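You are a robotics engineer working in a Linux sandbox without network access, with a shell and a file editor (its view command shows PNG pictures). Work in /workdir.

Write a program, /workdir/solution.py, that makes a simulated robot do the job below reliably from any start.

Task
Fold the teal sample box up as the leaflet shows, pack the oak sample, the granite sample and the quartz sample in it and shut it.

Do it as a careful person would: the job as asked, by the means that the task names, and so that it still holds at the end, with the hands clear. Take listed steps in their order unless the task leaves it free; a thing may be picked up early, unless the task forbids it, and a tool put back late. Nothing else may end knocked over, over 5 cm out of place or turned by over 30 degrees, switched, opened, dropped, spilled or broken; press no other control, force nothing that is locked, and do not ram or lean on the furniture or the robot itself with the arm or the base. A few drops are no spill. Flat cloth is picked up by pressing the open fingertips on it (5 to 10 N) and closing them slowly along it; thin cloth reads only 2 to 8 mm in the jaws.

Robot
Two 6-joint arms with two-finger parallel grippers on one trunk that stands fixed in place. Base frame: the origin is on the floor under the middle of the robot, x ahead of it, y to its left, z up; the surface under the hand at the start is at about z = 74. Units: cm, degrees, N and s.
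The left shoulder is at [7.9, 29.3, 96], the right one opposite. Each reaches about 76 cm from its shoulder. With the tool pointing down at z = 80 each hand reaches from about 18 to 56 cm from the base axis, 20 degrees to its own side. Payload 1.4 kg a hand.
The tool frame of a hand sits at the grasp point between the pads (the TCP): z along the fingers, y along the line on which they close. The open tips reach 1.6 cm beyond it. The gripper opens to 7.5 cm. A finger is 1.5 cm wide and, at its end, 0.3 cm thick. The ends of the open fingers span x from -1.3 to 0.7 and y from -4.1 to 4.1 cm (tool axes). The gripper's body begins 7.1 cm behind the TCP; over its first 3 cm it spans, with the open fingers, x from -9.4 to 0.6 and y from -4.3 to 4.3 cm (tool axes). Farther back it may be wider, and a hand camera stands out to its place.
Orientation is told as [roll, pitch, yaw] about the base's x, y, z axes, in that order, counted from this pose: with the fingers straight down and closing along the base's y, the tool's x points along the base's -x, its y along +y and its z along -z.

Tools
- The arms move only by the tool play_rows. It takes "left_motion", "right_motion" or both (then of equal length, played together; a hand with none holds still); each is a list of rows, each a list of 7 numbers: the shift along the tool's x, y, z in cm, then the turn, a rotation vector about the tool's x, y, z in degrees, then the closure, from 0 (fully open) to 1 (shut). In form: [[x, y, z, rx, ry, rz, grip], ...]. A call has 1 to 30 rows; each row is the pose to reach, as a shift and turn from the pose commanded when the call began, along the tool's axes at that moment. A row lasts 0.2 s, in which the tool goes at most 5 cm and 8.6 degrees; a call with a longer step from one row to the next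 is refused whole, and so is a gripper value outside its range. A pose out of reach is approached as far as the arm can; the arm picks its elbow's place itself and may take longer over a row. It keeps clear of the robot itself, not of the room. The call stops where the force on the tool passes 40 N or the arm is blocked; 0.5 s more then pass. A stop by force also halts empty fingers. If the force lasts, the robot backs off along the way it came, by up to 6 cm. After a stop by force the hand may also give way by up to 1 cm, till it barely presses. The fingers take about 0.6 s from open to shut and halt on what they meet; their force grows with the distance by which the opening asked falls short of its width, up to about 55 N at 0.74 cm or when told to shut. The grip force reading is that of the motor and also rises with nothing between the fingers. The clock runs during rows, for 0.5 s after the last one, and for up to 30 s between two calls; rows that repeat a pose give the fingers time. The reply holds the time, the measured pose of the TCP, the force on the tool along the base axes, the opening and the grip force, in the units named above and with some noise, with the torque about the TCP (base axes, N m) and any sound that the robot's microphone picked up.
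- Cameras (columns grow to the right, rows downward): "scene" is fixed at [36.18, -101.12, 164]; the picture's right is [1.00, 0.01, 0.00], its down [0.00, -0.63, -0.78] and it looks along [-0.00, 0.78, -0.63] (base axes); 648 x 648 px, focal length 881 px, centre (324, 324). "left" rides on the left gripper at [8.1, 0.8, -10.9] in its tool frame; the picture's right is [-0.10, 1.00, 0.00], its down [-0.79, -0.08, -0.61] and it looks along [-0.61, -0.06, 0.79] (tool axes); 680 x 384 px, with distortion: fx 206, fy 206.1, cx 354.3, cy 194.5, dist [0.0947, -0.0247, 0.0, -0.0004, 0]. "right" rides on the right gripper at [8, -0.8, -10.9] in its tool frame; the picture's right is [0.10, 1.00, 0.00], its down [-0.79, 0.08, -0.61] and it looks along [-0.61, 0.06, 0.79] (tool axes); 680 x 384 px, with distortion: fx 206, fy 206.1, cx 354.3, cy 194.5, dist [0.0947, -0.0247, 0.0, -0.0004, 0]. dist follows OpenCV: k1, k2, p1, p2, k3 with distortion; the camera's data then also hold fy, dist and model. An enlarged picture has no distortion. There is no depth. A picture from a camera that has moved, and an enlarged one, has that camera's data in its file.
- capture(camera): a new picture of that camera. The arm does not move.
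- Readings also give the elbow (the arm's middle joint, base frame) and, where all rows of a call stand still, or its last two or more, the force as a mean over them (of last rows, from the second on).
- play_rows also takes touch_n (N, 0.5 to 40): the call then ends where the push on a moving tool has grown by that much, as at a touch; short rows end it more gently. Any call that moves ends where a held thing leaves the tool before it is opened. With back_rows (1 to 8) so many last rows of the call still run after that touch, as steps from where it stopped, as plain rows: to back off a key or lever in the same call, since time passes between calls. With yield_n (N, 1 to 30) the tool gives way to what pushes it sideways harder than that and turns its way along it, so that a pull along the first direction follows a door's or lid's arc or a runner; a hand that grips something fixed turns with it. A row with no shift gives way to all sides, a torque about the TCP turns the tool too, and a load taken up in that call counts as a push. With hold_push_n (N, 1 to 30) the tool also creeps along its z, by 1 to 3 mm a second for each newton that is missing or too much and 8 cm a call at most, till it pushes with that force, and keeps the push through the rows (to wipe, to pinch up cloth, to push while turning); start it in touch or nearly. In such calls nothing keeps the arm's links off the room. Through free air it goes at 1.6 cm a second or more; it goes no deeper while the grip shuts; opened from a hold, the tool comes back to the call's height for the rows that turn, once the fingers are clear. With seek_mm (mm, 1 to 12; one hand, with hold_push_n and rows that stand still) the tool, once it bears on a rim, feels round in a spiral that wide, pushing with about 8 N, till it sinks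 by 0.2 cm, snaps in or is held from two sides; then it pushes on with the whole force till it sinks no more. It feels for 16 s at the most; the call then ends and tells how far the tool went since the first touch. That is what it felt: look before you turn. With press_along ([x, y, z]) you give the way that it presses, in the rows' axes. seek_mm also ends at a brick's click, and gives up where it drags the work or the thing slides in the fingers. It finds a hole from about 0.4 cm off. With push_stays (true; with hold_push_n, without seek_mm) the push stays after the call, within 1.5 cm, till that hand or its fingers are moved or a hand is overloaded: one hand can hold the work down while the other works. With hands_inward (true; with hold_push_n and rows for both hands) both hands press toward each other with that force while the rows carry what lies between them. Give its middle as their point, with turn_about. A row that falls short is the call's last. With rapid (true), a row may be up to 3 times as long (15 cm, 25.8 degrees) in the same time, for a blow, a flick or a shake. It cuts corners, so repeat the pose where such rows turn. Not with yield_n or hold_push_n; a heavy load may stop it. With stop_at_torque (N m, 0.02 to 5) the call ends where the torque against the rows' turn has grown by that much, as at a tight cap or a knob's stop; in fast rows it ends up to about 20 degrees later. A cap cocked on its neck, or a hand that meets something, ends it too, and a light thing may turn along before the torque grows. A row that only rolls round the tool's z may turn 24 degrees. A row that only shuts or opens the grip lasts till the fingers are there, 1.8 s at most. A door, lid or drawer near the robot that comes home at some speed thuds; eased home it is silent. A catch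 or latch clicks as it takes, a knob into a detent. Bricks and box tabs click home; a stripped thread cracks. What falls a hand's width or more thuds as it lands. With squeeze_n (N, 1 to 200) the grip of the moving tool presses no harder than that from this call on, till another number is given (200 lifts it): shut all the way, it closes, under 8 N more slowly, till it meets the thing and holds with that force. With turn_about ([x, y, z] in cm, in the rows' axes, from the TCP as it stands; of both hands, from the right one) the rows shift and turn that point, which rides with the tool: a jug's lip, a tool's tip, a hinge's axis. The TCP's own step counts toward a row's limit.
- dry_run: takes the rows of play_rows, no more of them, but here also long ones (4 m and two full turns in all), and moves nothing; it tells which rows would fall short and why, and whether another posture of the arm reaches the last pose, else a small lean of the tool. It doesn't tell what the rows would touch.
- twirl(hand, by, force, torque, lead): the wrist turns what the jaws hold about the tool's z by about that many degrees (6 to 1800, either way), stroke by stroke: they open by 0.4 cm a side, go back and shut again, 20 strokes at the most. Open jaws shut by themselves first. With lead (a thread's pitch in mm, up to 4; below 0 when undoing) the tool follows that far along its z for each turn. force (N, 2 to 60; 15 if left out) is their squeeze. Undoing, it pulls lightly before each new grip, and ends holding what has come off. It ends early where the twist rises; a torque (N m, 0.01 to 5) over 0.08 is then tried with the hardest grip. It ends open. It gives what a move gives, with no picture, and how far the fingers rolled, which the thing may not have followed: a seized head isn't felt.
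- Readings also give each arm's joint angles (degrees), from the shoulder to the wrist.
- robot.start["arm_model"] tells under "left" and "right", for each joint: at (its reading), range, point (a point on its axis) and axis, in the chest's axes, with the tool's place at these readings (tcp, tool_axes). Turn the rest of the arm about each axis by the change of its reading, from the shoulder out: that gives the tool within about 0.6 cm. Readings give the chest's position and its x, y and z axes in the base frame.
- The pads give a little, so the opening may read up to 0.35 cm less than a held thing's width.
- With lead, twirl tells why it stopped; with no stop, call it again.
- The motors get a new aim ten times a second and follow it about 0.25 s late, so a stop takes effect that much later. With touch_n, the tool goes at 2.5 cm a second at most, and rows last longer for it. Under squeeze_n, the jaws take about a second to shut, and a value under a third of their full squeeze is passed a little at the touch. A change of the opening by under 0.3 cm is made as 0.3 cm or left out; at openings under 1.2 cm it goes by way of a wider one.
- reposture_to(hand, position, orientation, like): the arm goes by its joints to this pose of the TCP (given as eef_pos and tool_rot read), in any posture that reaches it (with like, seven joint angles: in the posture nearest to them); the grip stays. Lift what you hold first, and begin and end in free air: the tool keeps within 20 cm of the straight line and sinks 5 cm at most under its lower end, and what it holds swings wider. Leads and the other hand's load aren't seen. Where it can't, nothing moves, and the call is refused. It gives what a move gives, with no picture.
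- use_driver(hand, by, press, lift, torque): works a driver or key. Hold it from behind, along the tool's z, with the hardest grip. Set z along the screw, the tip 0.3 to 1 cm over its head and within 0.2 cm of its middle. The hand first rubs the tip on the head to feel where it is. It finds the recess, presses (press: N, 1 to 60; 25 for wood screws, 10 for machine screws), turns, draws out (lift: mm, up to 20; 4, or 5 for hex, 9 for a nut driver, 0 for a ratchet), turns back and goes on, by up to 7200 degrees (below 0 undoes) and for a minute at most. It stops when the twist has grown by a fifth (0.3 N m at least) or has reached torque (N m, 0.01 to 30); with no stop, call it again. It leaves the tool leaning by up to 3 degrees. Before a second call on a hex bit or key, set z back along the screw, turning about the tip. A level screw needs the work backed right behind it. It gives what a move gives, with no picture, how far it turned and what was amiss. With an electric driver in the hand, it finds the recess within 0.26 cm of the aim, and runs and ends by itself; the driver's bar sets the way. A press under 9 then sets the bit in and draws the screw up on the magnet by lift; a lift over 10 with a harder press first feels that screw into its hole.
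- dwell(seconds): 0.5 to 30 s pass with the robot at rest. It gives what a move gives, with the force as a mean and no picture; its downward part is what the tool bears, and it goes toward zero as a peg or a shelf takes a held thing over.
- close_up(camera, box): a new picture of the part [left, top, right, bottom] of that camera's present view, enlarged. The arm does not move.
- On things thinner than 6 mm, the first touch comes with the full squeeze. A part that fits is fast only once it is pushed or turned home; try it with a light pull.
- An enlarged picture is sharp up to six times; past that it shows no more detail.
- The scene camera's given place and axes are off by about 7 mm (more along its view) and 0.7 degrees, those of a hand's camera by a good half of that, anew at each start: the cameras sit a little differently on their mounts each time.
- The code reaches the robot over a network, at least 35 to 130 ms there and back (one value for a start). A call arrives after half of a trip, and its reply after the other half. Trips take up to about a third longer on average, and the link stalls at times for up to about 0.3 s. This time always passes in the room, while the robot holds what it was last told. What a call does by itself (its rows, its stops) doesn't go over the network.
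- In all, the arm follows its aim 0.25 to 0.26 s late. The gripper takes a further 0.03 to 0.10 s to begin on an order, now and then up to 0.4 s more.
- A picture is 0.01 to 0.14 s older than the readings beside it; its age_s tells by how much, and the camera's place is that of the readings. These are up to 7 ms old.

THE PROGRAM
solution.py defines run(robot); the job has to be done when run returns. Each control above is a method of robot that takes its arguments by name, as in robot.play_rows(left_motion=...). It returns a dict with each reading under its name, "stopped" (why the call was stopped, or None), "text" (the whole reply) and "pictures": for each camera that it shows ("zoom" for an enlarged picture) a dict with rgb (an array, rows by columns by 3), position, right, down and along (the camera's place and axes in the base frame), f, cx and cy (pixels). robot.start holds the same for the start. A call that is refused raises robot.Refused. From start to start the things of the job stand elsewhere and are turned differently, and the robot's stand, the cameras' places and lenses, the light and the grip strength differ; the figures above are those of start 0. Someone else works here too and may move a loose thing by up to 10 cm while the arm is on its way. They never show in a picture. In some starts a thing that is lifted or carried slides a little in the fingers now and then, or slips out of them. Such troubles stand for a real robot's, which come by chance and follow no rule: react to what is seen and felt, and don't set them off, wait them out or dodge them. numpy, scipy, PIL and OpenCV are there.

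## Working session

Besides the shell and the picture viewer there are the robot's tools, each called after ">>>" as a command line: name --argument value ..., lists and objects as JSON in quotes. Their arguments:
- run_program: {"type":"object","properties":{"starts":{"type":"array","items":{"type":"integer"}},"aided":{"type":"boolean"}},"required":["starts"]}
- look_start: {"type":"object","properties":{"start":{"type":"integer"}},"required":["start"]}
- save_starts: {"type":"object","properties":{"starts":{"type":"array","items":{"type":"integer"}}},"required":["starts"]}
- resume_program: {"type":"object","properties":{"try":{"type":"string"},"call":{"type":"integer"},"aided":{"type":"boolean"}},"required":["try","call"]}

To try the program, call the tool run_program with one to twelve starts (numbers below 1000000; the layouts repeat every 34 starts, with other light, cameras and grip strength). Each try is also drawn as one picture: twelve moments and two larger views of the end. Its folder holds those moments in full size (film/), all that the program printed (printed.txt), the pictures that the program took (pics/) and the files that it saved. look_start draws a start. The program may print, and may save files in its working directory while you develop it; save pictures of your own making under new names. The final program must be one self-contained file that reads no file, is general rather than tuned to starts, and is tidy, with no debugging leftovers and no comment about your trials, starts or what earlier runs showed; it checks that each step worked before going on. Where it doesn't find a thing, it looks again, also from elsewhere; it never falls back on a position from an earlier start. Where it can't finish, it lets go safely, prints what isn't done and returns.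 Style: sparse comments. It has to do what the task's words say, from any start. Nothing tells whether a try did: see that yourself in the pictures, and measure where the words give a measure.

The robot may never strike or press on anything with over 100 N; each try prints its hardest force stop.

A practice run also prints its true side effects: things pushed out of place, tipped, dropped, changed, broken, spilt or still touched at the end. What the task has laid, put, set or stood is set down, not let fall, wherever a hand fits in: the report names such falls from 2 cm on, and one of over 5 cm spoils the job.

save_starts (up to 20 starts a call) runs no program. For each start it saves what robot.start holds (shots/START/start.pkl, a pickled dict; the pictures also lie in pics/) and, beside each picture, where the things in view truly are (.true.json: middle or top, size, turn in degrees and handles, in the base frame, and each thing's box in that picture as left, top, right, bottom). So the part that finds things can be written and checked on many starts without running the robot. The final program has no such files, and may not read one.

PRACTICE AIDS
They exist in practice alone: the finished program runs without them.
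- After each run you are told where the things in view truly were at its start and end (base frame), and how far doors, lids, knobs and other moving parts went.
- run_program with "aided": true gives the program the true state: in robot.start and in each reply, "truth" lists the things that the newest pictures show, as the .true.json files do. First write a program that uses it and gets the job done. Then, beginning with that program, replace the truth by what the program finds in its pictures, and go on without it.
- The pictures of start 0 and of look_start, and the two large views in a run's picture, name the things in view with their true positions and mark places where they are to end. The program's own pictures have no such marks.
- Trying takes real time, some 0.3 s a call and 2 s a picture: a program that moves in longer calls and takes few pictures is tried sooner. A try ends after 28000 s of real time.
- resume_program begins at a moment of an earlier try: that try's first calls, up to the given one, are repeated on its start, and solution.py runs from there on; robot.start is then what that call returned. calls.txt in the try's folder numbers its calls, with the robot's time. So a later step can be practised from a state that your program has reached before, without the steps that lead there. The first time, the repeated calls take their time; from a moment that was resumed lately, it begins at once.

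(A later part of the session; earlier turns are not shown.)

```bash
cd /workdir && cat survey.py && cat packing.py
```

```text
from arms import *

# ---- Knowing where things are

COARSE, FINE = (4, 4, 3, 2, 1.2, .7, .4, .3, .3), (1.5, 1, .6, .4, .3, .3)
ANYWHERE = grid(np.arange(17, 79, 2), np.arange(-66, 63, 2), np.arange(0, 180, 30))


def sample_gap(pose, points):
    """Least distance over the table from a sample to the points."""
    d = np.abs((points * [1, 1, 0] - pose * [1, 1, 0]) @ turn(Z, pose[2]))[..., :2] - SAMPLE[:2]
    return norm(np.maximum(d, 0)).min(-1)


class Surveyor(Body):
    def __init__(self, robot):
        super().__init__(robot)
        self.box, self.loose, self.packed = Box([40, 0, 0]), {}, {}
        self.squared = set()
        self.stirred, self.lost, self.doubted, self.latched = [], [], False, False

    def slabs(self, box=None, touched=(), spared=()):
        """What the arms must keep off; for a box in another place, samples in its way count as gone."""
        box = box or self.box
        leaning = turn(Z, self.leaflet[2]) @ turn(Y, LEAFLET_LEAN)
        found = [(np.r_[self.leaflet[:2], TABLE] + leaning[:, 2] * LEAFLET[2], leaning, LEAFLET + [1.4, 1.4, 0], ALL)]
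        for name, pose in self.loose.items():
            if name not in spared and (np.array_equal(box.pose, self.box.pose) or sample_gap(pose, placed(self.outline, box.pose)) > 3):
                found.append((np.r_[pose[:2], TABLE + 1], turn(Z, pose[2]), SAMPLE + [1, 1, 1], ALL))
        return found + box.slabs(touched, spared)

    def leaflet_gap(self, points):
        depth, across, up = np.moveaxis((points - np.r_[self.leaflet[:2], TABLE]) @ turn(Z, self.leaflet[2]), -1, 0)
        return np.maximum(up * np.tan(np.radians(LEAFLET_LEAN)) - depth, np.abs(across) - LEAFLET[1]).min(-1)

    def way(self, arm, q, grip, effort=0):
        other = arm.other
        return route(arm, arm.q, q, self.slabs(), grip, other.told(np.array([other.q, other.now]), other.grip), effort)

    def go(self, arm, q, grip=None, **options):
        grip, other = arm.grip if grip is None else grip, arm.other
        if other.at(other.parked) and arm_gap(arm.balls(q, grip), other.balls(other.q, 0)) < 10:
            self.play({other: [other.aside]}, rest=0)
        gap, way = self.way(arm, q, grip, 10)
        arm.tried.append(q)
        if gap < 0: self.log('route gap %.1f' % gap)  #dev
        if not self.play({arm: way}, grip, **options):
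            raise Trouble('the way was blocked')

    def park(self):
        for arm in sorted(self.arms, key=lambda arm: (arm.at(arm.aside), -self.way(arm, arm.parked, 0)[0])):
            if not arm.at(arm.parked):
                self.go(arm, arm.parked, 0)
            self.anchor(arm)

    def overview(self, aside=0):
        """Steep pictures of the whole table."""
        views = []
        for x, z, pitch in ((29, 96.5, 5), (43, 101, -12), (51, 104, -27)):
            self.play({arm: [arm.reach(np.array([x, (32 + aside) * arm.side, z]), turn(Y, pitch) @ DOWN)] for arm in self.arms}, 0, rest=3)
            views += [self.picture(arm, (left, 0, left + 320, 181)) for arm in self.arms for left in (40, 350)]
        self.play({arm: [arm.parked] for arm in self.arms})
        return views

    def tour(self, arm, count=7):
        """Pictures of the flat blank from postures as unlike as can be."""
        middle = self.box.point('floor', 0, 6)
        R = leaning([15, 32], 30)[:, None]
        tips = grid((28, 35, 42), middle[1] + np.arange(-12, 13, 8), (TABLE + 7, TABLE + 14))
        lens = tips + apply(R, arm.mount[0] - TIP)
        ray = apply(R, [-.35, 0, 1])
        aimed = (norm(lens + ray * ((TABLE - lens[..., 2]) / ray[..., 2])[..., None] - middle) < 13) & (ray[..., 2] < -.6)
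        q = arm.reach(tips, R + 0 * lens[..., None])[aimed]
        q = q[arm.slack(q) > 10]
        B = arm.balls(q, 0)
        free = (trunk_gap(B) > 3) & (arm_gap(B, arm.other.balls(arm.other.q, 0)) > 4) & (room_gap(B, self.slabs()) > 3)
        q, chosen, views = q[free], [arm.parked], []
        for _ in range(count):
            chosen.append(q[np.argmax(norm((q[:, None] - chosen) / [40, 40, 40, 30, 25, 90]).min(1))])
        for pose in sorted(chosen[1:], key=lambda pose: pose[5]):
            self.go(arm, pose, 0, rest=3)
            views.append(self.picture(arm, (140, 10, 570, 253)))
        self.park()
        return views

    def study(self):
        """Finds the blank and, from pictures of it, how the arms truly stand; then all the rest."""
        for aside in (0, 8, -8):
            chart = self.overview(aside)
            for arm in self.arms:
                arm.table_colour = table_colour([view for view in chart if view.arm is arm])
            self.leaflet = find_leaflet(chart)[1]
            views = chart + [self.picture(None, (0, 0, *self.scene.rgb.shape[1::-1]))]
            spots = grid(np.arange(22, 62, 3), np.arange(-36, 37, 3), np.arange(-90, 90, 12))
            guesses = [find_box(chart, self.box, spots + [0, 0, yaw]) for yaw in (0, 180)]
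            if self.calibrate(views, max(guesses, key=lambda guess: self.calibrate(views, guess))) < .4:
                continue
            tours = {arm: self.tour(arm) for arm in self.arms}
            fingertips = {arm: find_fingertips(tours[arm]) for arm in self.arms}
            self.box, shares = fit(self.box, sum(tours.values(), views), COARSE, {}, 2, fingertips)
            self.log('study %.2f' % shares['all'], self.box.pose, *[arm.errors for arm in self.arms])  #dev
            if shares['all'] > .5:
                self.scene.slip, self.scene.spread = views[-1].slip, np.repeat([.2, .1], 3)
                self.scene.place()
                self.leaflet, self.edge, self.places = find_leaflet(chart)[1], find_table_edge(chart), find_places(chart)
                return self.find_samples(SAMPLES, chart)
        raise Trouble('the flat box was not found')

    def calibrate(self, views, guess):
        for arm in self.arms:
            arm.errors = np.zeros(15)
        for view in views:
            view.slip = np.zeros(6)
        self.box, shares = fit(guess, views, COARSE, {}, 4, dict.fromkeys(self.arms, ()))
        return shares['all']

    def find_samples(self, names, views=None):
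        poses = ANYWHERE[self.leaflet_gap(placed(rectangle(5, 2.3, 1), ANYWHERE)) > -1]
        for aside in (0, 8, -8, 16):
            views = views or self.overview(aside)
            found = {name: find_sample(views, name, poses) for name in names}
            self.log('samples', found, 'leaflet', self.leaflet, 'edge', self.edge)  #dev
            self.loose.update({name: pose for name, (score, pose) in found.items() if score > .9})
            names, views = [name for name in names if found[name][0] <= .9], None
            if not names:
                return
        raise Trouble(f'the {names[0]} sample was not found')

    @property
    def outline(self):
        """Points all over the box, were it at the origin."""
        return spread_over(self.box.moved([0, 0, 0]))

    def survey(self):
        """Measures the box anew, the folds just worked on over their whole range."""
        self.park()
        views, box = [], self.box
        for aside in (None, 0, 8):
            if aside is not None:
                views = self.overview(aside)
                box = find_box(views, box, self.box.pose + grid(np.arange(-18, 19, 3), np.arange(-18, 19, 3), np.arange(-60, 61, 10)))
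            around = np.r_[box.corners(), box.corners() * [1, 1, 0] + (TABLE + 5) * Z]
            views += [view for arm in self.arms for view in self.look(arm, around, 2)] + self.look(None, around)
            box = fit(box, views, COARSE, {}, 3)[0]
            for states in self.stirred:
                box = scan(box, views, states, 2 if len(states[0]) > 1 else .7)
            box, shares = fit(box, views, FINE, dict.fromkeys(HINGES, 6))
            self.seen(box, shares)  #dev
            if shares['all'] > .4:
                self.box, self.stirred = box, []
                return
        raise Trouble('the box was lost from view')

    def confirm(self, arm):
        """A last look before touching the box, in case it was moved."""
        around = self.box.corners()
        seen, shares = fit(self.box, self.look(arm, around) + self.look(None, around), FINE, {})
        self.log('confirm %.2f' % shares['all'], seen.pose - self.box.pose)  #dev
        self.doubted = not self.doubted and (shares['all'] < .3 or norm((seen.pose - self.box.pose) / [1, 1, 4]) > .7)
        if self.doubted:
            raise Trouble('the box is not where it was')
from moves import *

# ---- Packing and shutting

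SLOTS = np.array([[0, .3, 90], [-5.5, .3, 90], [5.5, .3, 90]])
LID = [{'back wall': wall, 'lid': lid} for wall, lid in [*grid(range(0, 91, 15), range(0, 91, 15)), (7, 5)]]


def in_room(box, poses):
    return np.c_[box.point('floor', *poses[:, :2].T)[:, :2], poses[:, 2] + box.pose[2]]


def apart(a, b):
    """From one pose of a sample to another: along it, across it, and the turn."""
    return np.abs(np.r_[((b - a) @ turn(Z, a[2]))[:2], wrap(2 * (b - a)[2]) / 2])


class Packer(Folder):
    def glance(self, arm, name, guess):
        """Where a hand that hovers over a sample sees it."""
        views = self.look(arm, placed(rectangle(9, 7, 1), guess))
        score, pose = find_sample(views, name, guess + grid(np.arange(-4, 5, 2), np.arange(-4, 5, 2), (-30, 0, 30)))
        self.log('glance %.2f' % score, name, pose, apart(guess, pose), self.robot.truth.get(name + ' sample', {}).get('centre'))  #dev
        return pose if score > .7 else None

    def carry(self, box, name, goals, costs=0):
        """Takes a sample by its width and sets it down in the best of the given poses."""
        start = self.loose[name]
        goal, here, there, pitch = grid(range(len(goals)), (0, 180), (0, 180), np.arange(-40, 41, 10)).T
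        goals, costs = goals[goal.astype(int)], (costs + np.zeros(len(goals)))[goal.astype(int)]
        ends = np.stack([start + np.outer(here, Z), goals + np.outer(there, Z)], 1)[:, [0, 0, 1, 1]]
        R = turn(Z, ends[..., 2]) @ DOWN @ turn(Y, pitch[:, None])
        points = ends * [1, 1, 0] + np.outer(TABLE + np.array([4.5, .7, 8, .9]), Z)
        slabs = self.slabs(box, spared=[name])
        stroke = best(Stroke(arm, R, points, grip=.27, cost=np.abs(pitch) / 20 + costs, slabs=slabs) for arm in self.arms)
        yield stroke.margin
        arm, (above, pick, over, put), goal = stroke.arm, stroke.q, goals[stroke.choice]
        wide = room_gap(arm.balls(pick, 0), slabs) > 0
        self.go(arm, above, 0 if wide else .17, squeeze_n=30)
        self.settle(arm, above)
        seen = self.glance(arm, name, start)
        if seen is None or (apart(start, seen) > [1.2, .7, 9]).any():
            self.lost = [name] * (seen is None)
            self.loose[name] = start if seen is None else seen
            raise Trouble(f'the {name} sample is not where it was')
        self.lost = [name]
        self.must({arm: [arm.q + pick - above]}, speed=1.5)
        self.settle(arm, pick, .35)
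        self.jaws(arm, 1, 6)
        self.tell(arm, 'grip', stroke.points[1])  #dev
        self.check_grip(arm)
        self.must({arm: [arm.raised(pick, 8)]}, speed=2, carrying=True)
        self.check_grip(arm)
        self.go(arm, over, speed=3, carrying=True)
        self.settle(arm, over, carrying=True)
        low = arm.raised(put, 2.4)
        self.must({arm: [arm.q + low - over]}, speed=1.5, carrying=True)
        self.settle(arm, low, carrying=True)
        self.check_grip(arm)
        self.must({arm: [arm.q + arm.raised(put, -1.3) - low]}, speed=1, carrying=True)
        self.tell(arm, 'put', stroke.points[3])  #dev
        self.play({arm: [arm.q + arm.raised(put, -.3) - arm.raised(put, -1.3)]}, rest=0)
        self.jaws(arm, .28)
        self.must({arm: [arm.raised(put, 2), over]}, speed=2, rest=0)
        self.jaws(arm, 0)
        seen = self.glance(arm, name, goal)
        if seen is not None:
            self.loose[name], self.lost = seen, []

    def check_grip(self, arm):
        if not 4.1 < arm.width < 4.9:
            raise Trouble('the sample is not held')

    def lift_lid(self, box, top=50):
        """Lifts the lid by a wing, so that it stays far enough off the table for a finger to get under."""
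        axis = box.crease('back wall')[1]
        angle = np.r_[0, np.linspace(0, top, 5), top / 2, top / 2]
        swung = box.folded({'back wall': .75 * angle, 'lid': .25 * angle})
        leans = np.tile(np.arange(-30, 11, 10.), 2)
        R = turn(axis, leans[:, None] + angle) @ (turn(Z, box.pose[2] + np.repeat([90, 270], 5)) @ DOWN)[:, None]
        slabs = self.slabs(swung, ['lid'], WINGS)
        stroke = best(Stroke(arm, R, swung.point('lid', u, 23.5, np.array([5.3, *[1.6] * 6, 6])), grip=.55, cost=np.abs(leans + 20) / 30, slabs=slabs)
                      for arm in self.arms for u in (-9.2, 9.2))
        yield stroke.margin
        self.stirred = [LID, any_angle('left wing', 60), any_angle('right wing', 60)]
        arm, q = stroke.arm, stroke.q
        self.take_hold(arm, *q[:2], .55, 15)
        self.must({arm: q[2:7]}, speed=2, spin=5)
        self.jaws(arm, .55)
        self.must({arm: q[7:]}, speed=2, rest=0)

    def shut(self, box):
        """One hand swings the lid over and down while the other tucks the flap in behind the front wall."""
        _, axis, out, up = box.crease('back wall')
        wall = np.maximum([0, 0, 30, 50, 70, 85, 90, 90, 90, 90, 90, 90], min(box.angle['back wall'], 90))
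        lid = np.maximum([0, 0, 16, 26, 30, 32, 42, 55, 65, 75, 82, 92], min(box.angle['lid'], 55))
        swung, slope = box.folded({'back wall': wall, 'lid': lid}), wall + lid
        tips = np.where((slope < 60)[:, None], swung.point('lid', 0, 28.35) - 2 * Z - .3 * out,
                        swung.point('lid', 0, np.interp(slope, [60, 130], [26, 22]), -.5))
        tips[0] += 2 * out
        tips[:, 2] = np.maximum(tips[:, 2], TABLE + .6)
        forces = -arc(out, up, slope)[1] * np.r_[0, 0, np.interp(slope[2:], [0, 60, 155, 165, 172, 182], [0, 1.5, 2.5, 4, 6, 14])][:, None]
        R = turn(axis, -np.interp(slope, [0, 90], [30, 20])) @ leaning([0, 15])[:, None]
        cost, slabs = 2 * np.maximum(R[:, 0, :, 0] @ out, 0) + tilt_of(R[:, -1]) / 30, self.slabs(swung, ['lid', 'flap'])
        swings = [Stroke(arm, R, tips + axis * s, forces, cost=cost + abs(s) / 10, slabs=slabs) for arm in self.arms for s in (-4, 0, 4)]

        flap = min(box.angle['flap'], 100)
        tucked = box.folded({'back wall': 90, 'lid': np.array([65, 65, 65, 75, 79, 79]), 'flap': np.array([flap, flap, 112, 108, 104, 104])})
        tips = tucked.point('flap', 0, 28.35 + np.array([2.4, 2.4, 2.4, 2.2, 1.8, 1.8]), -.5)
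        tips[0] -= 2.5 * out
        tips[-1] += Z - 3 * out
        R = turn(axis, 30) @ leaning([0, 15])
        R = R[R[:, :, 0] @ out > -.3]
        cost, slabs = bulge(R, out, 3) + tilt_of(R) / 30, self.slabs(tucked, hanging_on('front wall') + ['lid', 'flap'])
        pairs = [(swing, Stroke(swing.arm.other, R, tips + axis * s, np.outer([0, 0, 3, 3, 3, 0], out), cost=cost + abs(s) / 10, slabs=slabs,
                                avoid=[balls[8:-1] for balls in swing.swept])) for swing in swings if swing.margin > -.5 for s in (-4, 0, 4)]
        if not pairs:
            yield -1
        swing, tuck = max(pairs, key=lambda pair: pair[0].score + pair[1].score)
        yield min(swing.margin, tuck.margin)
        self.stirred = [LID, any_angle('flap', 0)]
        arm, helper = swing.arm, tuck.arm
        self.go(arm, swing.q[0], 1, squeeze_n=200)
        self.settle(arm, swing.q[0], .4)
        self.confirm(arm)
        self.must({arm: swing.command[1:9]}, speed=2)
        self.tell(arm, 'swung', swing.points[8]); self.peek()  #dev
        self.box = box.folded({'back wall': 90, 'lid': 60})
        self.go(helper, tuck.q[0], 1, squeeze_n=200)
        self.settle(helper, tuck.q[0])
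        self.must({helper: tuck.command[1:3]}, speed=1)
        self.tell(helper, 'tuck', tuck.points[2]); self.peek()  #dev
        for i in (0, 1):
            self.must({arm: [swing.command[9 + i]], helper: [tuck.command[3 + i]]}, speed=.6)
            self.tell(arm, 'lower', swing.points[9 + i]); self.tell(helper, 'tuck', tuck.points[3 + i]); self.peek()  #dev
        self.must({helper: [tuck.q[-1]]}, speed=1.5, rest=0)
        self.go(helper, helper.parked, 0)
        self.must({arm: swing.command[-1:]}, speed=1)
        self.tell(arm, 'pressed', swing.points[-1]); self.peek()  #dev
        self.release(arm, 6)
```

```bash
cd /workdir && cat runs/070_start25/log.txt | cut -c1-260; ls runs/070_start25/pics | head -60
```

```text
246 rolling the front wall [('roll', None)] [1.]
246 > roll 
249 confirm 0.90 [-0.2  0.3  0.1]
253     hold r tip [44.  -8.3 74. ] rpy [ 13.   7. -29.] F [-0.5  0.  13.6] w 0.00 [43.8 -8.  74.3]
258     risen l tip [40.7 -0.7 80.3] rpy [-37.  -0.  -5.] F [-1.4  4.9  3. ] w 4.71 [-0.2 -0.7  1.4]
259        TRUE [ 43.8  -7.6 176. ] ls 90 rs 91 lfe 91 rfe 91 lbe -18 rbe -43 fw 90 wt 37 iw 67
264     rolling l tip [40.7 -0.6 79.5] rpy [-38.   2.  -4.] F [-4.5 12.  33.4] w 4.83 [-0.2 -0.5  1.7]
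265        TRUE [ 43.8  -7.6 176. ] ls 89 rs 91 lfe 111 rfe 111 lbe -18 rbe -43 fw 91 wt 37 iw 67
267   !! ['stopped in row 2 (left hand): the force on the tool passed its limit at 42 N (the readings are from after the stop); the commanded pose is now the measured one'] stopped in row 2 (left hand): the force on the tool passed its limit at 42 N (the readi
270     rolling l tip [40.5 -0.3 79.5] rpy [-31.   2.  -4.] F [-3.1 10.8 23. ] w 4.48 [-0.4 -0.3  2.8]
271        TRUE [ 43.7  -8.8 178. ] ls 89 rs 91 lfe 91 rfe 92 lbe -18 rbe -43 fw 70 wt 37 iw 66
275   !! ['stopped in row 3 (left hand): the arm was blocked (hand on something outside); the commanded pose is now the measured one'] stopped in row 3 (left hand): the arm was blocked (hand on something outside); the commanded pose is now the measured one [0.
276     rolling l tip [40.1  0.8 78.5] rpy [-12.   3.  -4.] F [ 1.   1.6 11.1] w 3.61 [-0.8  0.6  2.5]
277        TRUE [ 43.6  -9.2 179. ] ls 90 rs 92 lfe 92 rfe 92 lbe -18 rbe -43 fw 56 wt 40 iw 82
282     rolling l tip [39.9  1.1 78. ] rpy [ 1.  3. -4.] F [-1.5  2.5 30.9] w 2.47 [-1.1  0.5  2.3]
283        TRUE [ 43.7  -9.3 179. ] ls 90 rs 92 lfe 92 rfe 92 lbe -18 rbe -43 fw 56 wt 39 iw 83
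284     pinch l tip [40.4  0.  78.9] rpy [-2.  1. -4.] F [ 0.1 -1.5  6.3] w 0.00
285        TRUE [ 43.7  -9.2 179. ] ls 91 rs 92 lfe 88 rfe 89 lbe -18 rbe -43 fw 53 wt 43 iw 80
285 trouble: the inner wall did not come down
298   seen 0.87 [ 43.7  -8.6 178.4] ls 92(0.9) rs 92(1.0) lfe 86(0.8) rfe 88(0.7) lbe -19(0.8) rbe -42(0.9) fw 52(0.9) wt 57(0.9) iw 46(0.7) TRUE [ 43.7  -9.3 179. ] ls 90 rs 92 lfe 88 rfe 89 lbe -18 rbe -43 fw 53 wt 37 iw 67
298 rolling the front wall [('roll', None)] [0.7]
298 > roll 
301 confirm 0.87 [-0.2  0.3 -0.1]
305     hold r tip [43.9 -9.8 74. ] rpy [14. -0. 30.] F [ 0.8  0.2 15.8] w 0.00 [43.7 -9.6 74.3]
310     risen l tip [40.7 -2.4 80.7] rpy [-42. -25.  17.] F [-2.7  7.9  5.7] w 4.71 [ 0.3 -0.7  1.7]
311        TRUE [ 43.7  -9.3 179. ] ls 90 rs 92 lfe 91 rfe 91 lbe -18 rbe -43 fw 90 wt 37 iw 67
314   !! ['stopped in row 3 (left hand): the force on the tool passed its limit at 40 N (the readings are from after the stop); the commanded pose is now the measured one'] stopped in row 3 (left hand): the force on the tool passed its limit at 40 N (the readi
316     rolling l tip [41.3 -1.8 78.6] rpy [-40. -26.  18.] F [0.6 2.  3.8] w 4.71 [0.8 0.  0.8]
317        TRUE [ 43.9 -12.5 180. ] ls 89 rs 91 lfe 91 rfe 92 lbe -18 rbe -43 fw 39 wt 42 iw 74
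319     rolling l tip [41.  -1.8 77.1] rpy [-32. -27.  15.] F [0.3 0.9 2.3] w 4.41 [ 0.5 -0.   0.4]
320        TRUE [  43.7  -12.7 -180. ] ls 88 rs 90 lfe 103 rfe 107 lbe -18 rbe -43 fw 31 wt 48 iw 93
321     rolling l tip [40.8 -1.8 76.1] rpy [-15. -30.   7.] F [-0.2  1.2  2.5] w 3.53 [ 0.4 -0.2  0.1]
322        TRUE [  43.6  -12.7 -180. ] ls 87 rs 89 lfe 103 rfe 105 lbe -18 rbe -43 fw 33 wt 56 iw 111
323     rolling l tip [40.9 -1.5 76. ] rpy [ -2. -30.   0.] F [-1.5  1.1  3.8] w 2.55 [ 0.4 -0.3  0.3]
324        TRUE [  43.6  -12.7 -180. ] ls 87 rs 89 lfe 91 rfe 92 lbe -18 rbe -43 fw 40 wt 63 iw 121
325     pinch l tip [41.7 -3.2 77.7] rpy [ -7. -32.   2.] F [-1.3 -1.7  6.6] w 0.53
326        TRUE [ 43.9 -12.5 179. ] ls 86 rs 89 lfe 105 rfe 106 lbe -18 rbe -43 fw 84 wt 27 iw 153
326 trouble: the inner wall did not come down
340   seen 0.76 [ 44.  -12.2 178.9] ls 87(1.0) rs 89(1.0) lfe 88(0.0) rfe 105(0.9) lbe -19(0.8) rbe -43(1.0) fw 50(0.7) wt 41(0.4) iw 42(0.3) TRUE [ 43.9 -12.8 179. ] ls 86 rs 89 lfe 104 rfe 105 lbe -18 rbe -43 fw 47 wt 44 iw 130
287_zoom.json
287_zoom.png
290_zoom.json
290_zoom.png
291_zoom.json
291_zoom.png
301_zoom.json
301_zoom.png
307_zoom.json
307_zoom.png
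314_zoom.json
314_zoom.png
320_zoom.json
320_zoom.png
326_zoom.json
326_zoom.png
328_zoom.json
328_zoom.png
338_zoom.json
338_zoom.png
339_zoom.json
339_zoom.png
340_zoom.json
340_zoom.png
341_zoom.json
341_zoom.png
342_zoom.json
342_zoom.png
344_zoom.json
344_zoom.png
345_zoom.json
345_zoom.png
356_zoom.json
356_zoom.png
362_zoom.json
362_zoom.png
365_zoom.json
365_zoom.png
367_zoom.json
367_zoom.png
369_zoom.json
369_zoom.png
371_zoom.json
371_zoom.png
382_zoom.json
382_zoom.png
383_zoom.json
383_zoom.png
384_zoom.json
384_zoom.png
385_zoom.json
385_zoom.png
386_zoom.json
386_zoom.png
```

```bash
cd /workdir && cat tools/mont.py; python tools/mont.py scratch/m.png 3 0.8 runs/070_start25/pics/{307,314,320,326,328,329}_zoom.png 2>&1 | tail -3; ls runs/070_start25/pics | wc -l; cat runs/070_start25/calls.txt | sed -n 245,290p | cut -c1-150
```

```text
import sys,glob
from PIL import Image,ImageDraw
# usage: mont.py out cols scale files...
out,cols,sc=sys.argv[1],int(sys.argv[2]),float(sys.argv[3]); fs=sys.argv[4:]
ims=[Image.open(f).convert('RGB') for f in fs]
w=int(max(i.width for i in ims)*sc);h=int(max(i.height for i in ims)*sc)
W=Image.new('RGB',(w*cols,h*((len(ims)+cols-1)//cols)))
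for k,(i,f) in enumerate(zip(ims,fs)):
    i=i.resize((int(i.width*sc),int(i.height*sc)),Image.LANCZOS); ImageDraw.Draw(i).text((3,3),f.split('/')[-1],fill=(255,255,0))
    W.paste(i,(w*(k%cols),h*(k//cols)))
W.save(out)
    fp = builtins.open(filename, "rb")
FileNotFoundError: [Errno 2] No such file or directory: 'runs/070_start25/pics/329_zoom.png'
54
245 426.7 s close_up
246 426.8 s close_up
247 430.5 s play_rows
248 430.5 s close_up
249 430.6 s close_up
250 432.0 s play_rows
251 433.2 s play_rows
252 434.5 s play_rows
253 436.3 s play_rows
254 439.4 s play_rows
255 440.6 s play_rows
256 441.8 s play_rows
257 442.9 s play_rows
258 446.4 s play_rows
259 446.4 s close_up
260 448.4 s play_rows
261 449.5 s play_rows
262 450.7 s play_rows
263 451.8 s play_rows
264 453.0 s play_rows
265 453.0 s close_up
266 454.6 s play_rows
267 455.4 s play_rows
268 456.5 s play_rows
269 457.7 s play_rows
270 458.8 s play_rows
271 458.9 s close_up
272 461.0 s play_rows
273 462.2 s play_rows
274 463.3 s play_rows
275 464.6 s play_rows
276 465.7 s play_rows
277 465.7 s close_up
278 468.2 s play_rows
279 469.4 s play_rows
280 470.5 s play_rows
281 471.7 s play_rows
282 472.8 s play_rows
283 472.9 s close_up
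284 476.9 s play_rows
285 476.9 s close_up
286 477.7 s play_rows
287 478.8 s play_rows
288 479.8 s play_rows
289 480.9 s play_rows
290 484.7 s play_rows
```

```bash
cd /workdir && cat box.py | head -80; cat arms.py
```

```text
from core import *

# ---- The box: u runs to its right, v toward its lid

CARD = 0.3
# name: parent, middle of the crease and outward heading on the flat blank, length, half the extent along the crease
PANELS = {
    'floor': (None, (0, -8.15), 90, 16.3, 9.65),
    'left side': ('floor', (-9.65, 0), 180, 4.95, 7.81),
    'right side': ('floor', (9.65, 0), 0, 4.95, 7.81),
    'left front ear': ('left side', (-12.2, -7.81), -90, 6.05, 2.22),
    'right front ear': ('right side', (12.2, -7.81), -90, 6.05, 2.22),
    'left back ear': ('left side', (-12.2, 7.81), 90, 5.65, 2.22),
    'right back ear': ('right side', (12.2, 7.81), 90, 5.65, 2.22),
    'front wall': ('floor', (0, -8.15), -90, 4.92, 9.8),
    'wall top': ('front wall', (0, -13.07), -90, .68, 9.4),
    'inner wall': ('wall top', (0, -13.75), -90, 4.8, 9.3),
    'back wall': ('floor', (0, 8.15), 90, 4.91, 9.65),
    'lid': ('back wall', (0, 13.06), 90, 15.29, 9.21),
    'left wing': ('lid', (-9.21, 21), 180, 4.05, 6.5),
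    'right wing': ('lid', (9.21, 21), 0, 4.05, 6.5),
    'flap': ('lid', (0, 28.35), 90, 4.05, 8.4),
}
HINGES = list(PANELS)[1:]
# Convex pieces of the blank's right half
PIECES = [
    ('floor', [(9.65, -8.15), (9.65, 8.15)]),
    ('front wall', [(9.8, -13.07), (9.8, -8.15)]),
    ('wall top', [(9.42, -13.75), (9.42, -13.07)]),
    ('inner wall', [(9.15, -18.55), (9.42, -13.75)]),
    ('back wall', [(9.68, 8.15), (9.68, 13.06)]),
    ('lid', [(9.21, 13.06), (9.21, 28.35)]),
    ('flap', [(8.68, 28.35), (7.5, 32.4)]),
    ('inner wall', [(3.85, -18.87), (6.85, -18.87), (7.15, -18.55), (3.55, -18.55)]),
    ('right side', [(9.65, -7.81), (14.6, -7.81), (14.6, 7.81), (9.65, 7.81)]),
    ('right front ear', [(10, -13.87), (13.5, -13.87), (14.43, -11.8), (14.43, -7.81), (10, -7.81)]),
    ('right back ear', [(10, 7.81), (14.43, 7.81), (14.43, 11.4), (13.5, 13.45), (10, 13.45)]),
    ('right wing', [(9.21, 13.62), (10.6, 14.2), (11.8, 15.45), (12.7, 16.9), (13.27, 18.1), (13.27, 26.1), (9.21, 27.75)]),
    ('slot', [(3.55, -7.68), (7.15, -7.68), (7.15, -7.32), (3.55, -7.32)]),
]


def lineage(name):
    return [] if name == 'floor' else [name] + lineage(PANELS[name][0])


class Piece:
    """A prism of card, with points along its cut edges."""

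    def __init__(self, name, corners):
        self.teal = name != 'slot'
        self.name, half = name if self.teal else 'floor', CARD / 2 + .01 * (not self.teal)
        a = self.corners = np.c_[corners, np.zeros(len(corners))]
        b = np.roll(a, -1, 0)
        along = (b - a) / norm(b - a)[:, None]
        self.sides, self.middles = np.cross(along, Z), (a + b) / 2
        self.normals, self.offsets = np.vstack([Z, -Z, self.sides]), np.r_[half, half, dot(self.sides, a)]
        counts = np.ceil(norm(b - a) / .6).astype(int)
        rim = np.concatenate([p + np.outer(np.arange(.5, n) / n, q - p) for p, q, n in zip(a, b, counts)])
        self.rim, self.along = np.r_[rim + half * Z, rim - half * Z], np.tile(np.repeat(along, counts, 0), (2, 1))

    def join(self, pieces):
        def covered(points):
            return self.teal & np.any([(points @ p.normals.T < p.offsets).all(-1) for p in pieces if p.teal], 0)
        cut = ~covered(self.rim * [1, 1, 0] + .05 * np.cross(self.along, Z))
        self.rim, self.along = self.rim[cut], self.along[cut]
        self.colours = np.r_[self.teal, self.teal, covered(self.middles + .05 * self.sides)]


def cut_blank():
    pieces = []
    for name, corners in PIECES:
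        twin = [(-u, v) for u, v in corners[::-1]]
        if len(corners) == 2:
            pieces.append(Piece(name, corners + twin))
        else:
            pieces += [Piece(name, corners), Piece(name.replace('right', 'left'), twin)]
    for piece in pieces:
        piece.join(pieces)
    return pieces
from room import *

# ---- Moving


def leaning(tilts, yaw_step=20):
    """Tool rotations: every yaw, leaning every way by the given angles."""
    leans = [turn(heading(a), t) for t in tilts for a in range(0, 360 if t else 1, 30)]
    return (np.array(leans)[:, None] @ turn(Z, np.arange(0, 360, yaw_step)) @ DOWN).reshape(-1, 3, 3)


def tilt_of(R):
    return np.degrees(np.arccos(np.clip(-R[..., 2, 2], -1, 1)))


def bulge(R, toward, depth):
    """How far the lowest centimetres of the shut fingers stand out from their tip in a direction."""
    points = OUTLINE @ np.swapaxes(R, -1, -2)
    return np.where(points[..., 2] < depth, dot(points, toward[..., None, :]), 0).max(-1)


class Stroke:
    """The best of many ways to lead a point of the tool along a path; it can be done if margin > 0."""

    def __init__(self, arm, rotations, points, forces=(0, 0, 0), on_tool=TIP, grip=1, cost=0, slabs=(), avoid=None):
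        R = rotations if rotations.ndim == 4 else rotations[:, None]
        points = np.asarray(points, float) + np.zeros((len(R), 1, 1))
        q = arm.reach(points, R + np.zeros(points.shape + (3,)), on_tool)
        margin = arm.slack(q).min(-1) / 4
        cost = cost + np.zeros(len(R)) + sum(.35 * np.exp(-(norm(q[:, 0] - tried) / 15) ** 2) for tried in arm.tried)
        merit = lambda margin, cost: np.minimum(margin, 2) + 3 * np.minimum(margin - 1, 0) - cost
        order = np.argsort(-merit(margin, cost))
        self.arm, self.score, self.margin = arm, -np.inf, min(margin.max(), -1)
        for part in np.array_split(order, len(order) // 60 + 1):
            part = part[(margin[part] > -.5) & (merit(margin[part], cost[part]) > self.score)]
            if not len(part):
                continue
            command = arm.loaded(q[part], points[part], np.broadcast_to(forces, points.shape)[part])
            true, told = arm.balls(q[part], grip), arm.told(command, grip)
            room = np.minimum(margin[part], np.minimum(arm.slack(command) / 4, trunk_gap(told) + .5).min(-1))
            left = room > -.5
            if left.any():
                room[left] = np.minimum(room[left], room_gap(true[left], slabs).min(-1) + 1)
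                left = room > -.5
            if avoid is not None and left.any():
                room[left] = np.minimum(room[left], np.minimum(arm_gap(true[left], avoid[0]), arm_gap(told[left], avoid[1])).min(-1) - .5)
            i = np.argmax(merit(room, cost[part]))
            if merit(room, cost[part])[i] > self.score and room[i] > -.5:
                self.score, self.margin, self.choice = merit(room, cost[part])[i], room[i], part[i]
                self.q, self.points, self.command, self.swept = q[part[i]], points[part[i]], command[i], (true[i], told[i])
                self.R = arm.forward(self.q)[1]


def best(strokes):
    return max(strokes, key=lambda stroke: stroke.score)


def route(arm, start, goal, slabs, grip, other, effort=0):
    """The least gap and the joint angles of a way through the air, coming down from above."""
    def gaps(ways):
        q = ways[:, :-1, None] + np.diff(ways, axis=1)[:, :, None] * np.linspace(0, 1, 10)[:, None]
        told = arm.told(q, grip)
        room = np.minimum(trunk_gap(told) + 1, room_gap(arm.balls(q, grip), slabs))[:, :-1]
        return np.minimum(np.minimum(room, arm.slack(q)[:, :-1] + 7).min((1, 2)), arm_gap(told, other).min((1, 2))) - .5
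    found, rng = (-np.inf, None), np.random.default_rng(0)
    enough = min(arm_gap(arm.told(np.array([start, goal]), grip), other).min() - .8, 1)
    for clear in (7, 12, 20):
        a, b = (arm.raised(q, max(TABLE + clear - arm.forward(q)[0][2], 0)) for q in (start, goal))
        for via in (np.linspace(a, b, 4)[1:3], [np.r_[arm.parked[:3], b[3:]]] * 2, [arm.parked] * 2):
            way = np.array([a, *via, b, goal])
            found = max(found, (gaps(way[None])[0], way), key=lambda f: f[0])
            if found[0] > enough:
                return found
    for _ in range(effort):
        ways = found[1] + rng.normal(size=(30, 5, 6)) * np.outer([0, 1, 1, 0, 0], [3, 3, 5, 7, 7, 15])
        found = max(found, *zip(gaps(ways), ways), key=lambda f: f[0])
        if found[0] > min(enough, .4):
            break
    return found


class Body:
    """The robot's two arms and its cameras."""

    def __init__(self, robot):
        self.robot, self.reply = robot, robot.start
        self.arms = left, right = Arm('left', robot.start), Arm('right', robot.start)
        left.other, right.other = right, left
        self.scene = View(robot.start['pictures']['scene'])

    def take(self, reply):
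        self.reply = reply
        for arm in self.arms:
            arm.read(reply)

    def rows(self, arm, path, grips, speed, spin):
        rows, now = [], np.r_[arm.q, arm.grip if np.ndim(grips) else grips]
        for goal in np.c_[path, np.broadcast_to(grips, len(path))]:
            if rows and np.allclose(goal, now):
                continue
            for count in range(1, 300):
                between = np.linspace(now, goal, count + 1)
                p, R = arm.nominal.forward(between[:, :6] - arm.offset)
                if norm(np.diff(p, axis=0)).max() <= speed and norm(rotvec(np.swapaxes(R[:-1], 1, 2) @ R[1:])).max() <= spin:
                    break
            rows += list(between[1:])
            now = goal
        return rows

    def play(self, paths, grip=None, speed=4., spin=8., rest=2, carrying=False, **options):
        """Leads the arms through lists of joint angles; False if a stop or a limit cut it short."""
        rows = {arm: self.rows(arm, path, arm.grip if grip is None else grip, speed, spin) for arm, path in paths.items()}
        count = max(map(len, rows.values())) + rest
        rows = {arm: np.array(r + r[-1:] * (count - len(r))) for arm, r in rows.items()}
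        for first in range(0, count, 30):
            part, motion = {arm: r[first:first + 30] for arm, r in rows.items()}, {}
            for arm, r in part.items():
                (p0, R0), (p, R) = arm.nominal.forward(arm.order), arm.nominal.forward(r[:, :6] - arm.offset)
                motion[arm.name + '_motion'] = np.c_[(p - p0) @ R0, rotvec(R0.T @ R), r[:, 6].clip(0, 1)].tolist()
            self.take(self.robot.play_rows(**motion, **options))
            stop, text = self.reply['stopped'] or '', self.reply['text']
            for arm, r in part.items():
                arm.order, arm.grip = r[-1, :6] - arm.offset, r[-1, 6]
            if not stop and 'short by' not in text:
                continue
            for arm in self.arms:
                arm.unsure = True
                if arm in part or f'({arm.name} hand)' in stop:
                    arm.order = arm.reading
            row = re.search(r'in row (\d+)', text)
            if carrying or not row or 'left the tool' not in text:
                return False
            left = {arm: r[min(first + int(row[1]), count - 1):] for arm, r in rows.items()}
            return self.play({arm: r[:, :6] for arm, r in left.items()}, next(iter(left.values()))[:, 6], speed, spin, 0, **options)
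        return True

    def jaws(self, arm, grip, rest=3, **options):
        return self.play({arm: [arm.q]}, grip, rest=rest, **options)

    def settle(self, arm, goal, near=.2, **options):
        """Takes up the slack of the joints until the tip stands where it should."""
        for _ in range(4):
            if norm(arm.tip() - arm.tip(q=goal)) > near:
                self.play({arm: [arm.q + np.clip(.8 * (goal - arm.now), -2, 2)]}, **options)

    def bear(self, arm, point, force):
        """Corrects the command until the hand is felt to exert the force at the point."""
        for _ in range(4):
            error = arm.loaded(arm.now, point, force) - arm.now - arm.give(arm.now, arm.tip(0 * Z), -arm.force, -100 * arm.torque)
            twist = 100 * arm.torque + np.cross(arm.tip(0 * Z) - point, arm.force)
            if norm(twist[:2]) > 20 or norm((arm.force + force)[:2]) > 2:
                self.play({arm: [arm.q + np.clip(error, -4, 4)]})

    def anchor(self, arm):
        """Sets the commanded pose anew after a stop has left it in doubt."""
        if arm.unsure:
            p, R = arm.nominal.forward(arm.order)
            angles = Rotation.from_matrix(R @ DOWN).as_euler('xyz', degrees=True)
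            self.take(self.robot.reposture_to(hand=arm.name, position=p.tolist(), orientation=angles.tolist(), like=arm.joints))
            arm.unsure = False

    def picture(self, arm, window):
        view = View(self.robot.close_up(camera=arm.name if arm else 'scene', box=[int(v) for v in window])['pictures']['zoom'], arm)
        if not arm:
            view.given, view.spread = (self.scene.at, self.scene.R), self.scene.spread
            view.place()
        return view

    def look(self, arm, points, tiles=1):
        """Enlarged pictures of the points, from a hand's camera or, with no arm, the scene's."""
        given = self.robot.start['pictures'][arm.name if arm else 'scene']
        at, R = self.scene.at, self.scene.R
        if arm:
            p, tool = arm.forward(arm.now)
            at, R = p + tool @ arm.mount[0], tool @ arm.mount[1]
        d = (points - at) @ R
        d = d[d[:, 2] > .3 * norm(d)]
        xy = d[:, :2] / d[:, 2:]
        r2, (k1, k2) = dot(xy, xy)[:, None].clip(0, 3), given.get('dist', (0, 0))[:2]
        size = np.array(given['rgb'].shape[1::-1])
        pixels = np.clip([given['cx'], given['cy']] + given['f'] * xy * (1 + k1 * r2 + k2 * r2 ** 2), 0, size)
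        if len(pixels) < 2:
            return []
        parts = np.array_split(pixels[np.argsort(pixels[:, np.ptp(pixels / size, axis=0).argmax()])], tiles)
        cuts = [np.r_[part, following[:1]] for part, following in zip(parts, parts[1:] + parts[-1:])]
        return [self.picture(arm, np.r_[np.maximum(c.min(0) - size / 24, 0), np.minimum(c.max(0) + size / 24, size)]) for c in cuts]
```

```bash
cd /workdir && python tools/mont.py scratch/m.png 3 0.8 runs/070_start25/pics/{307,314,320,326,328,338}_zoom.png 2>&1 | tail -3
```

```text
(no output)
```

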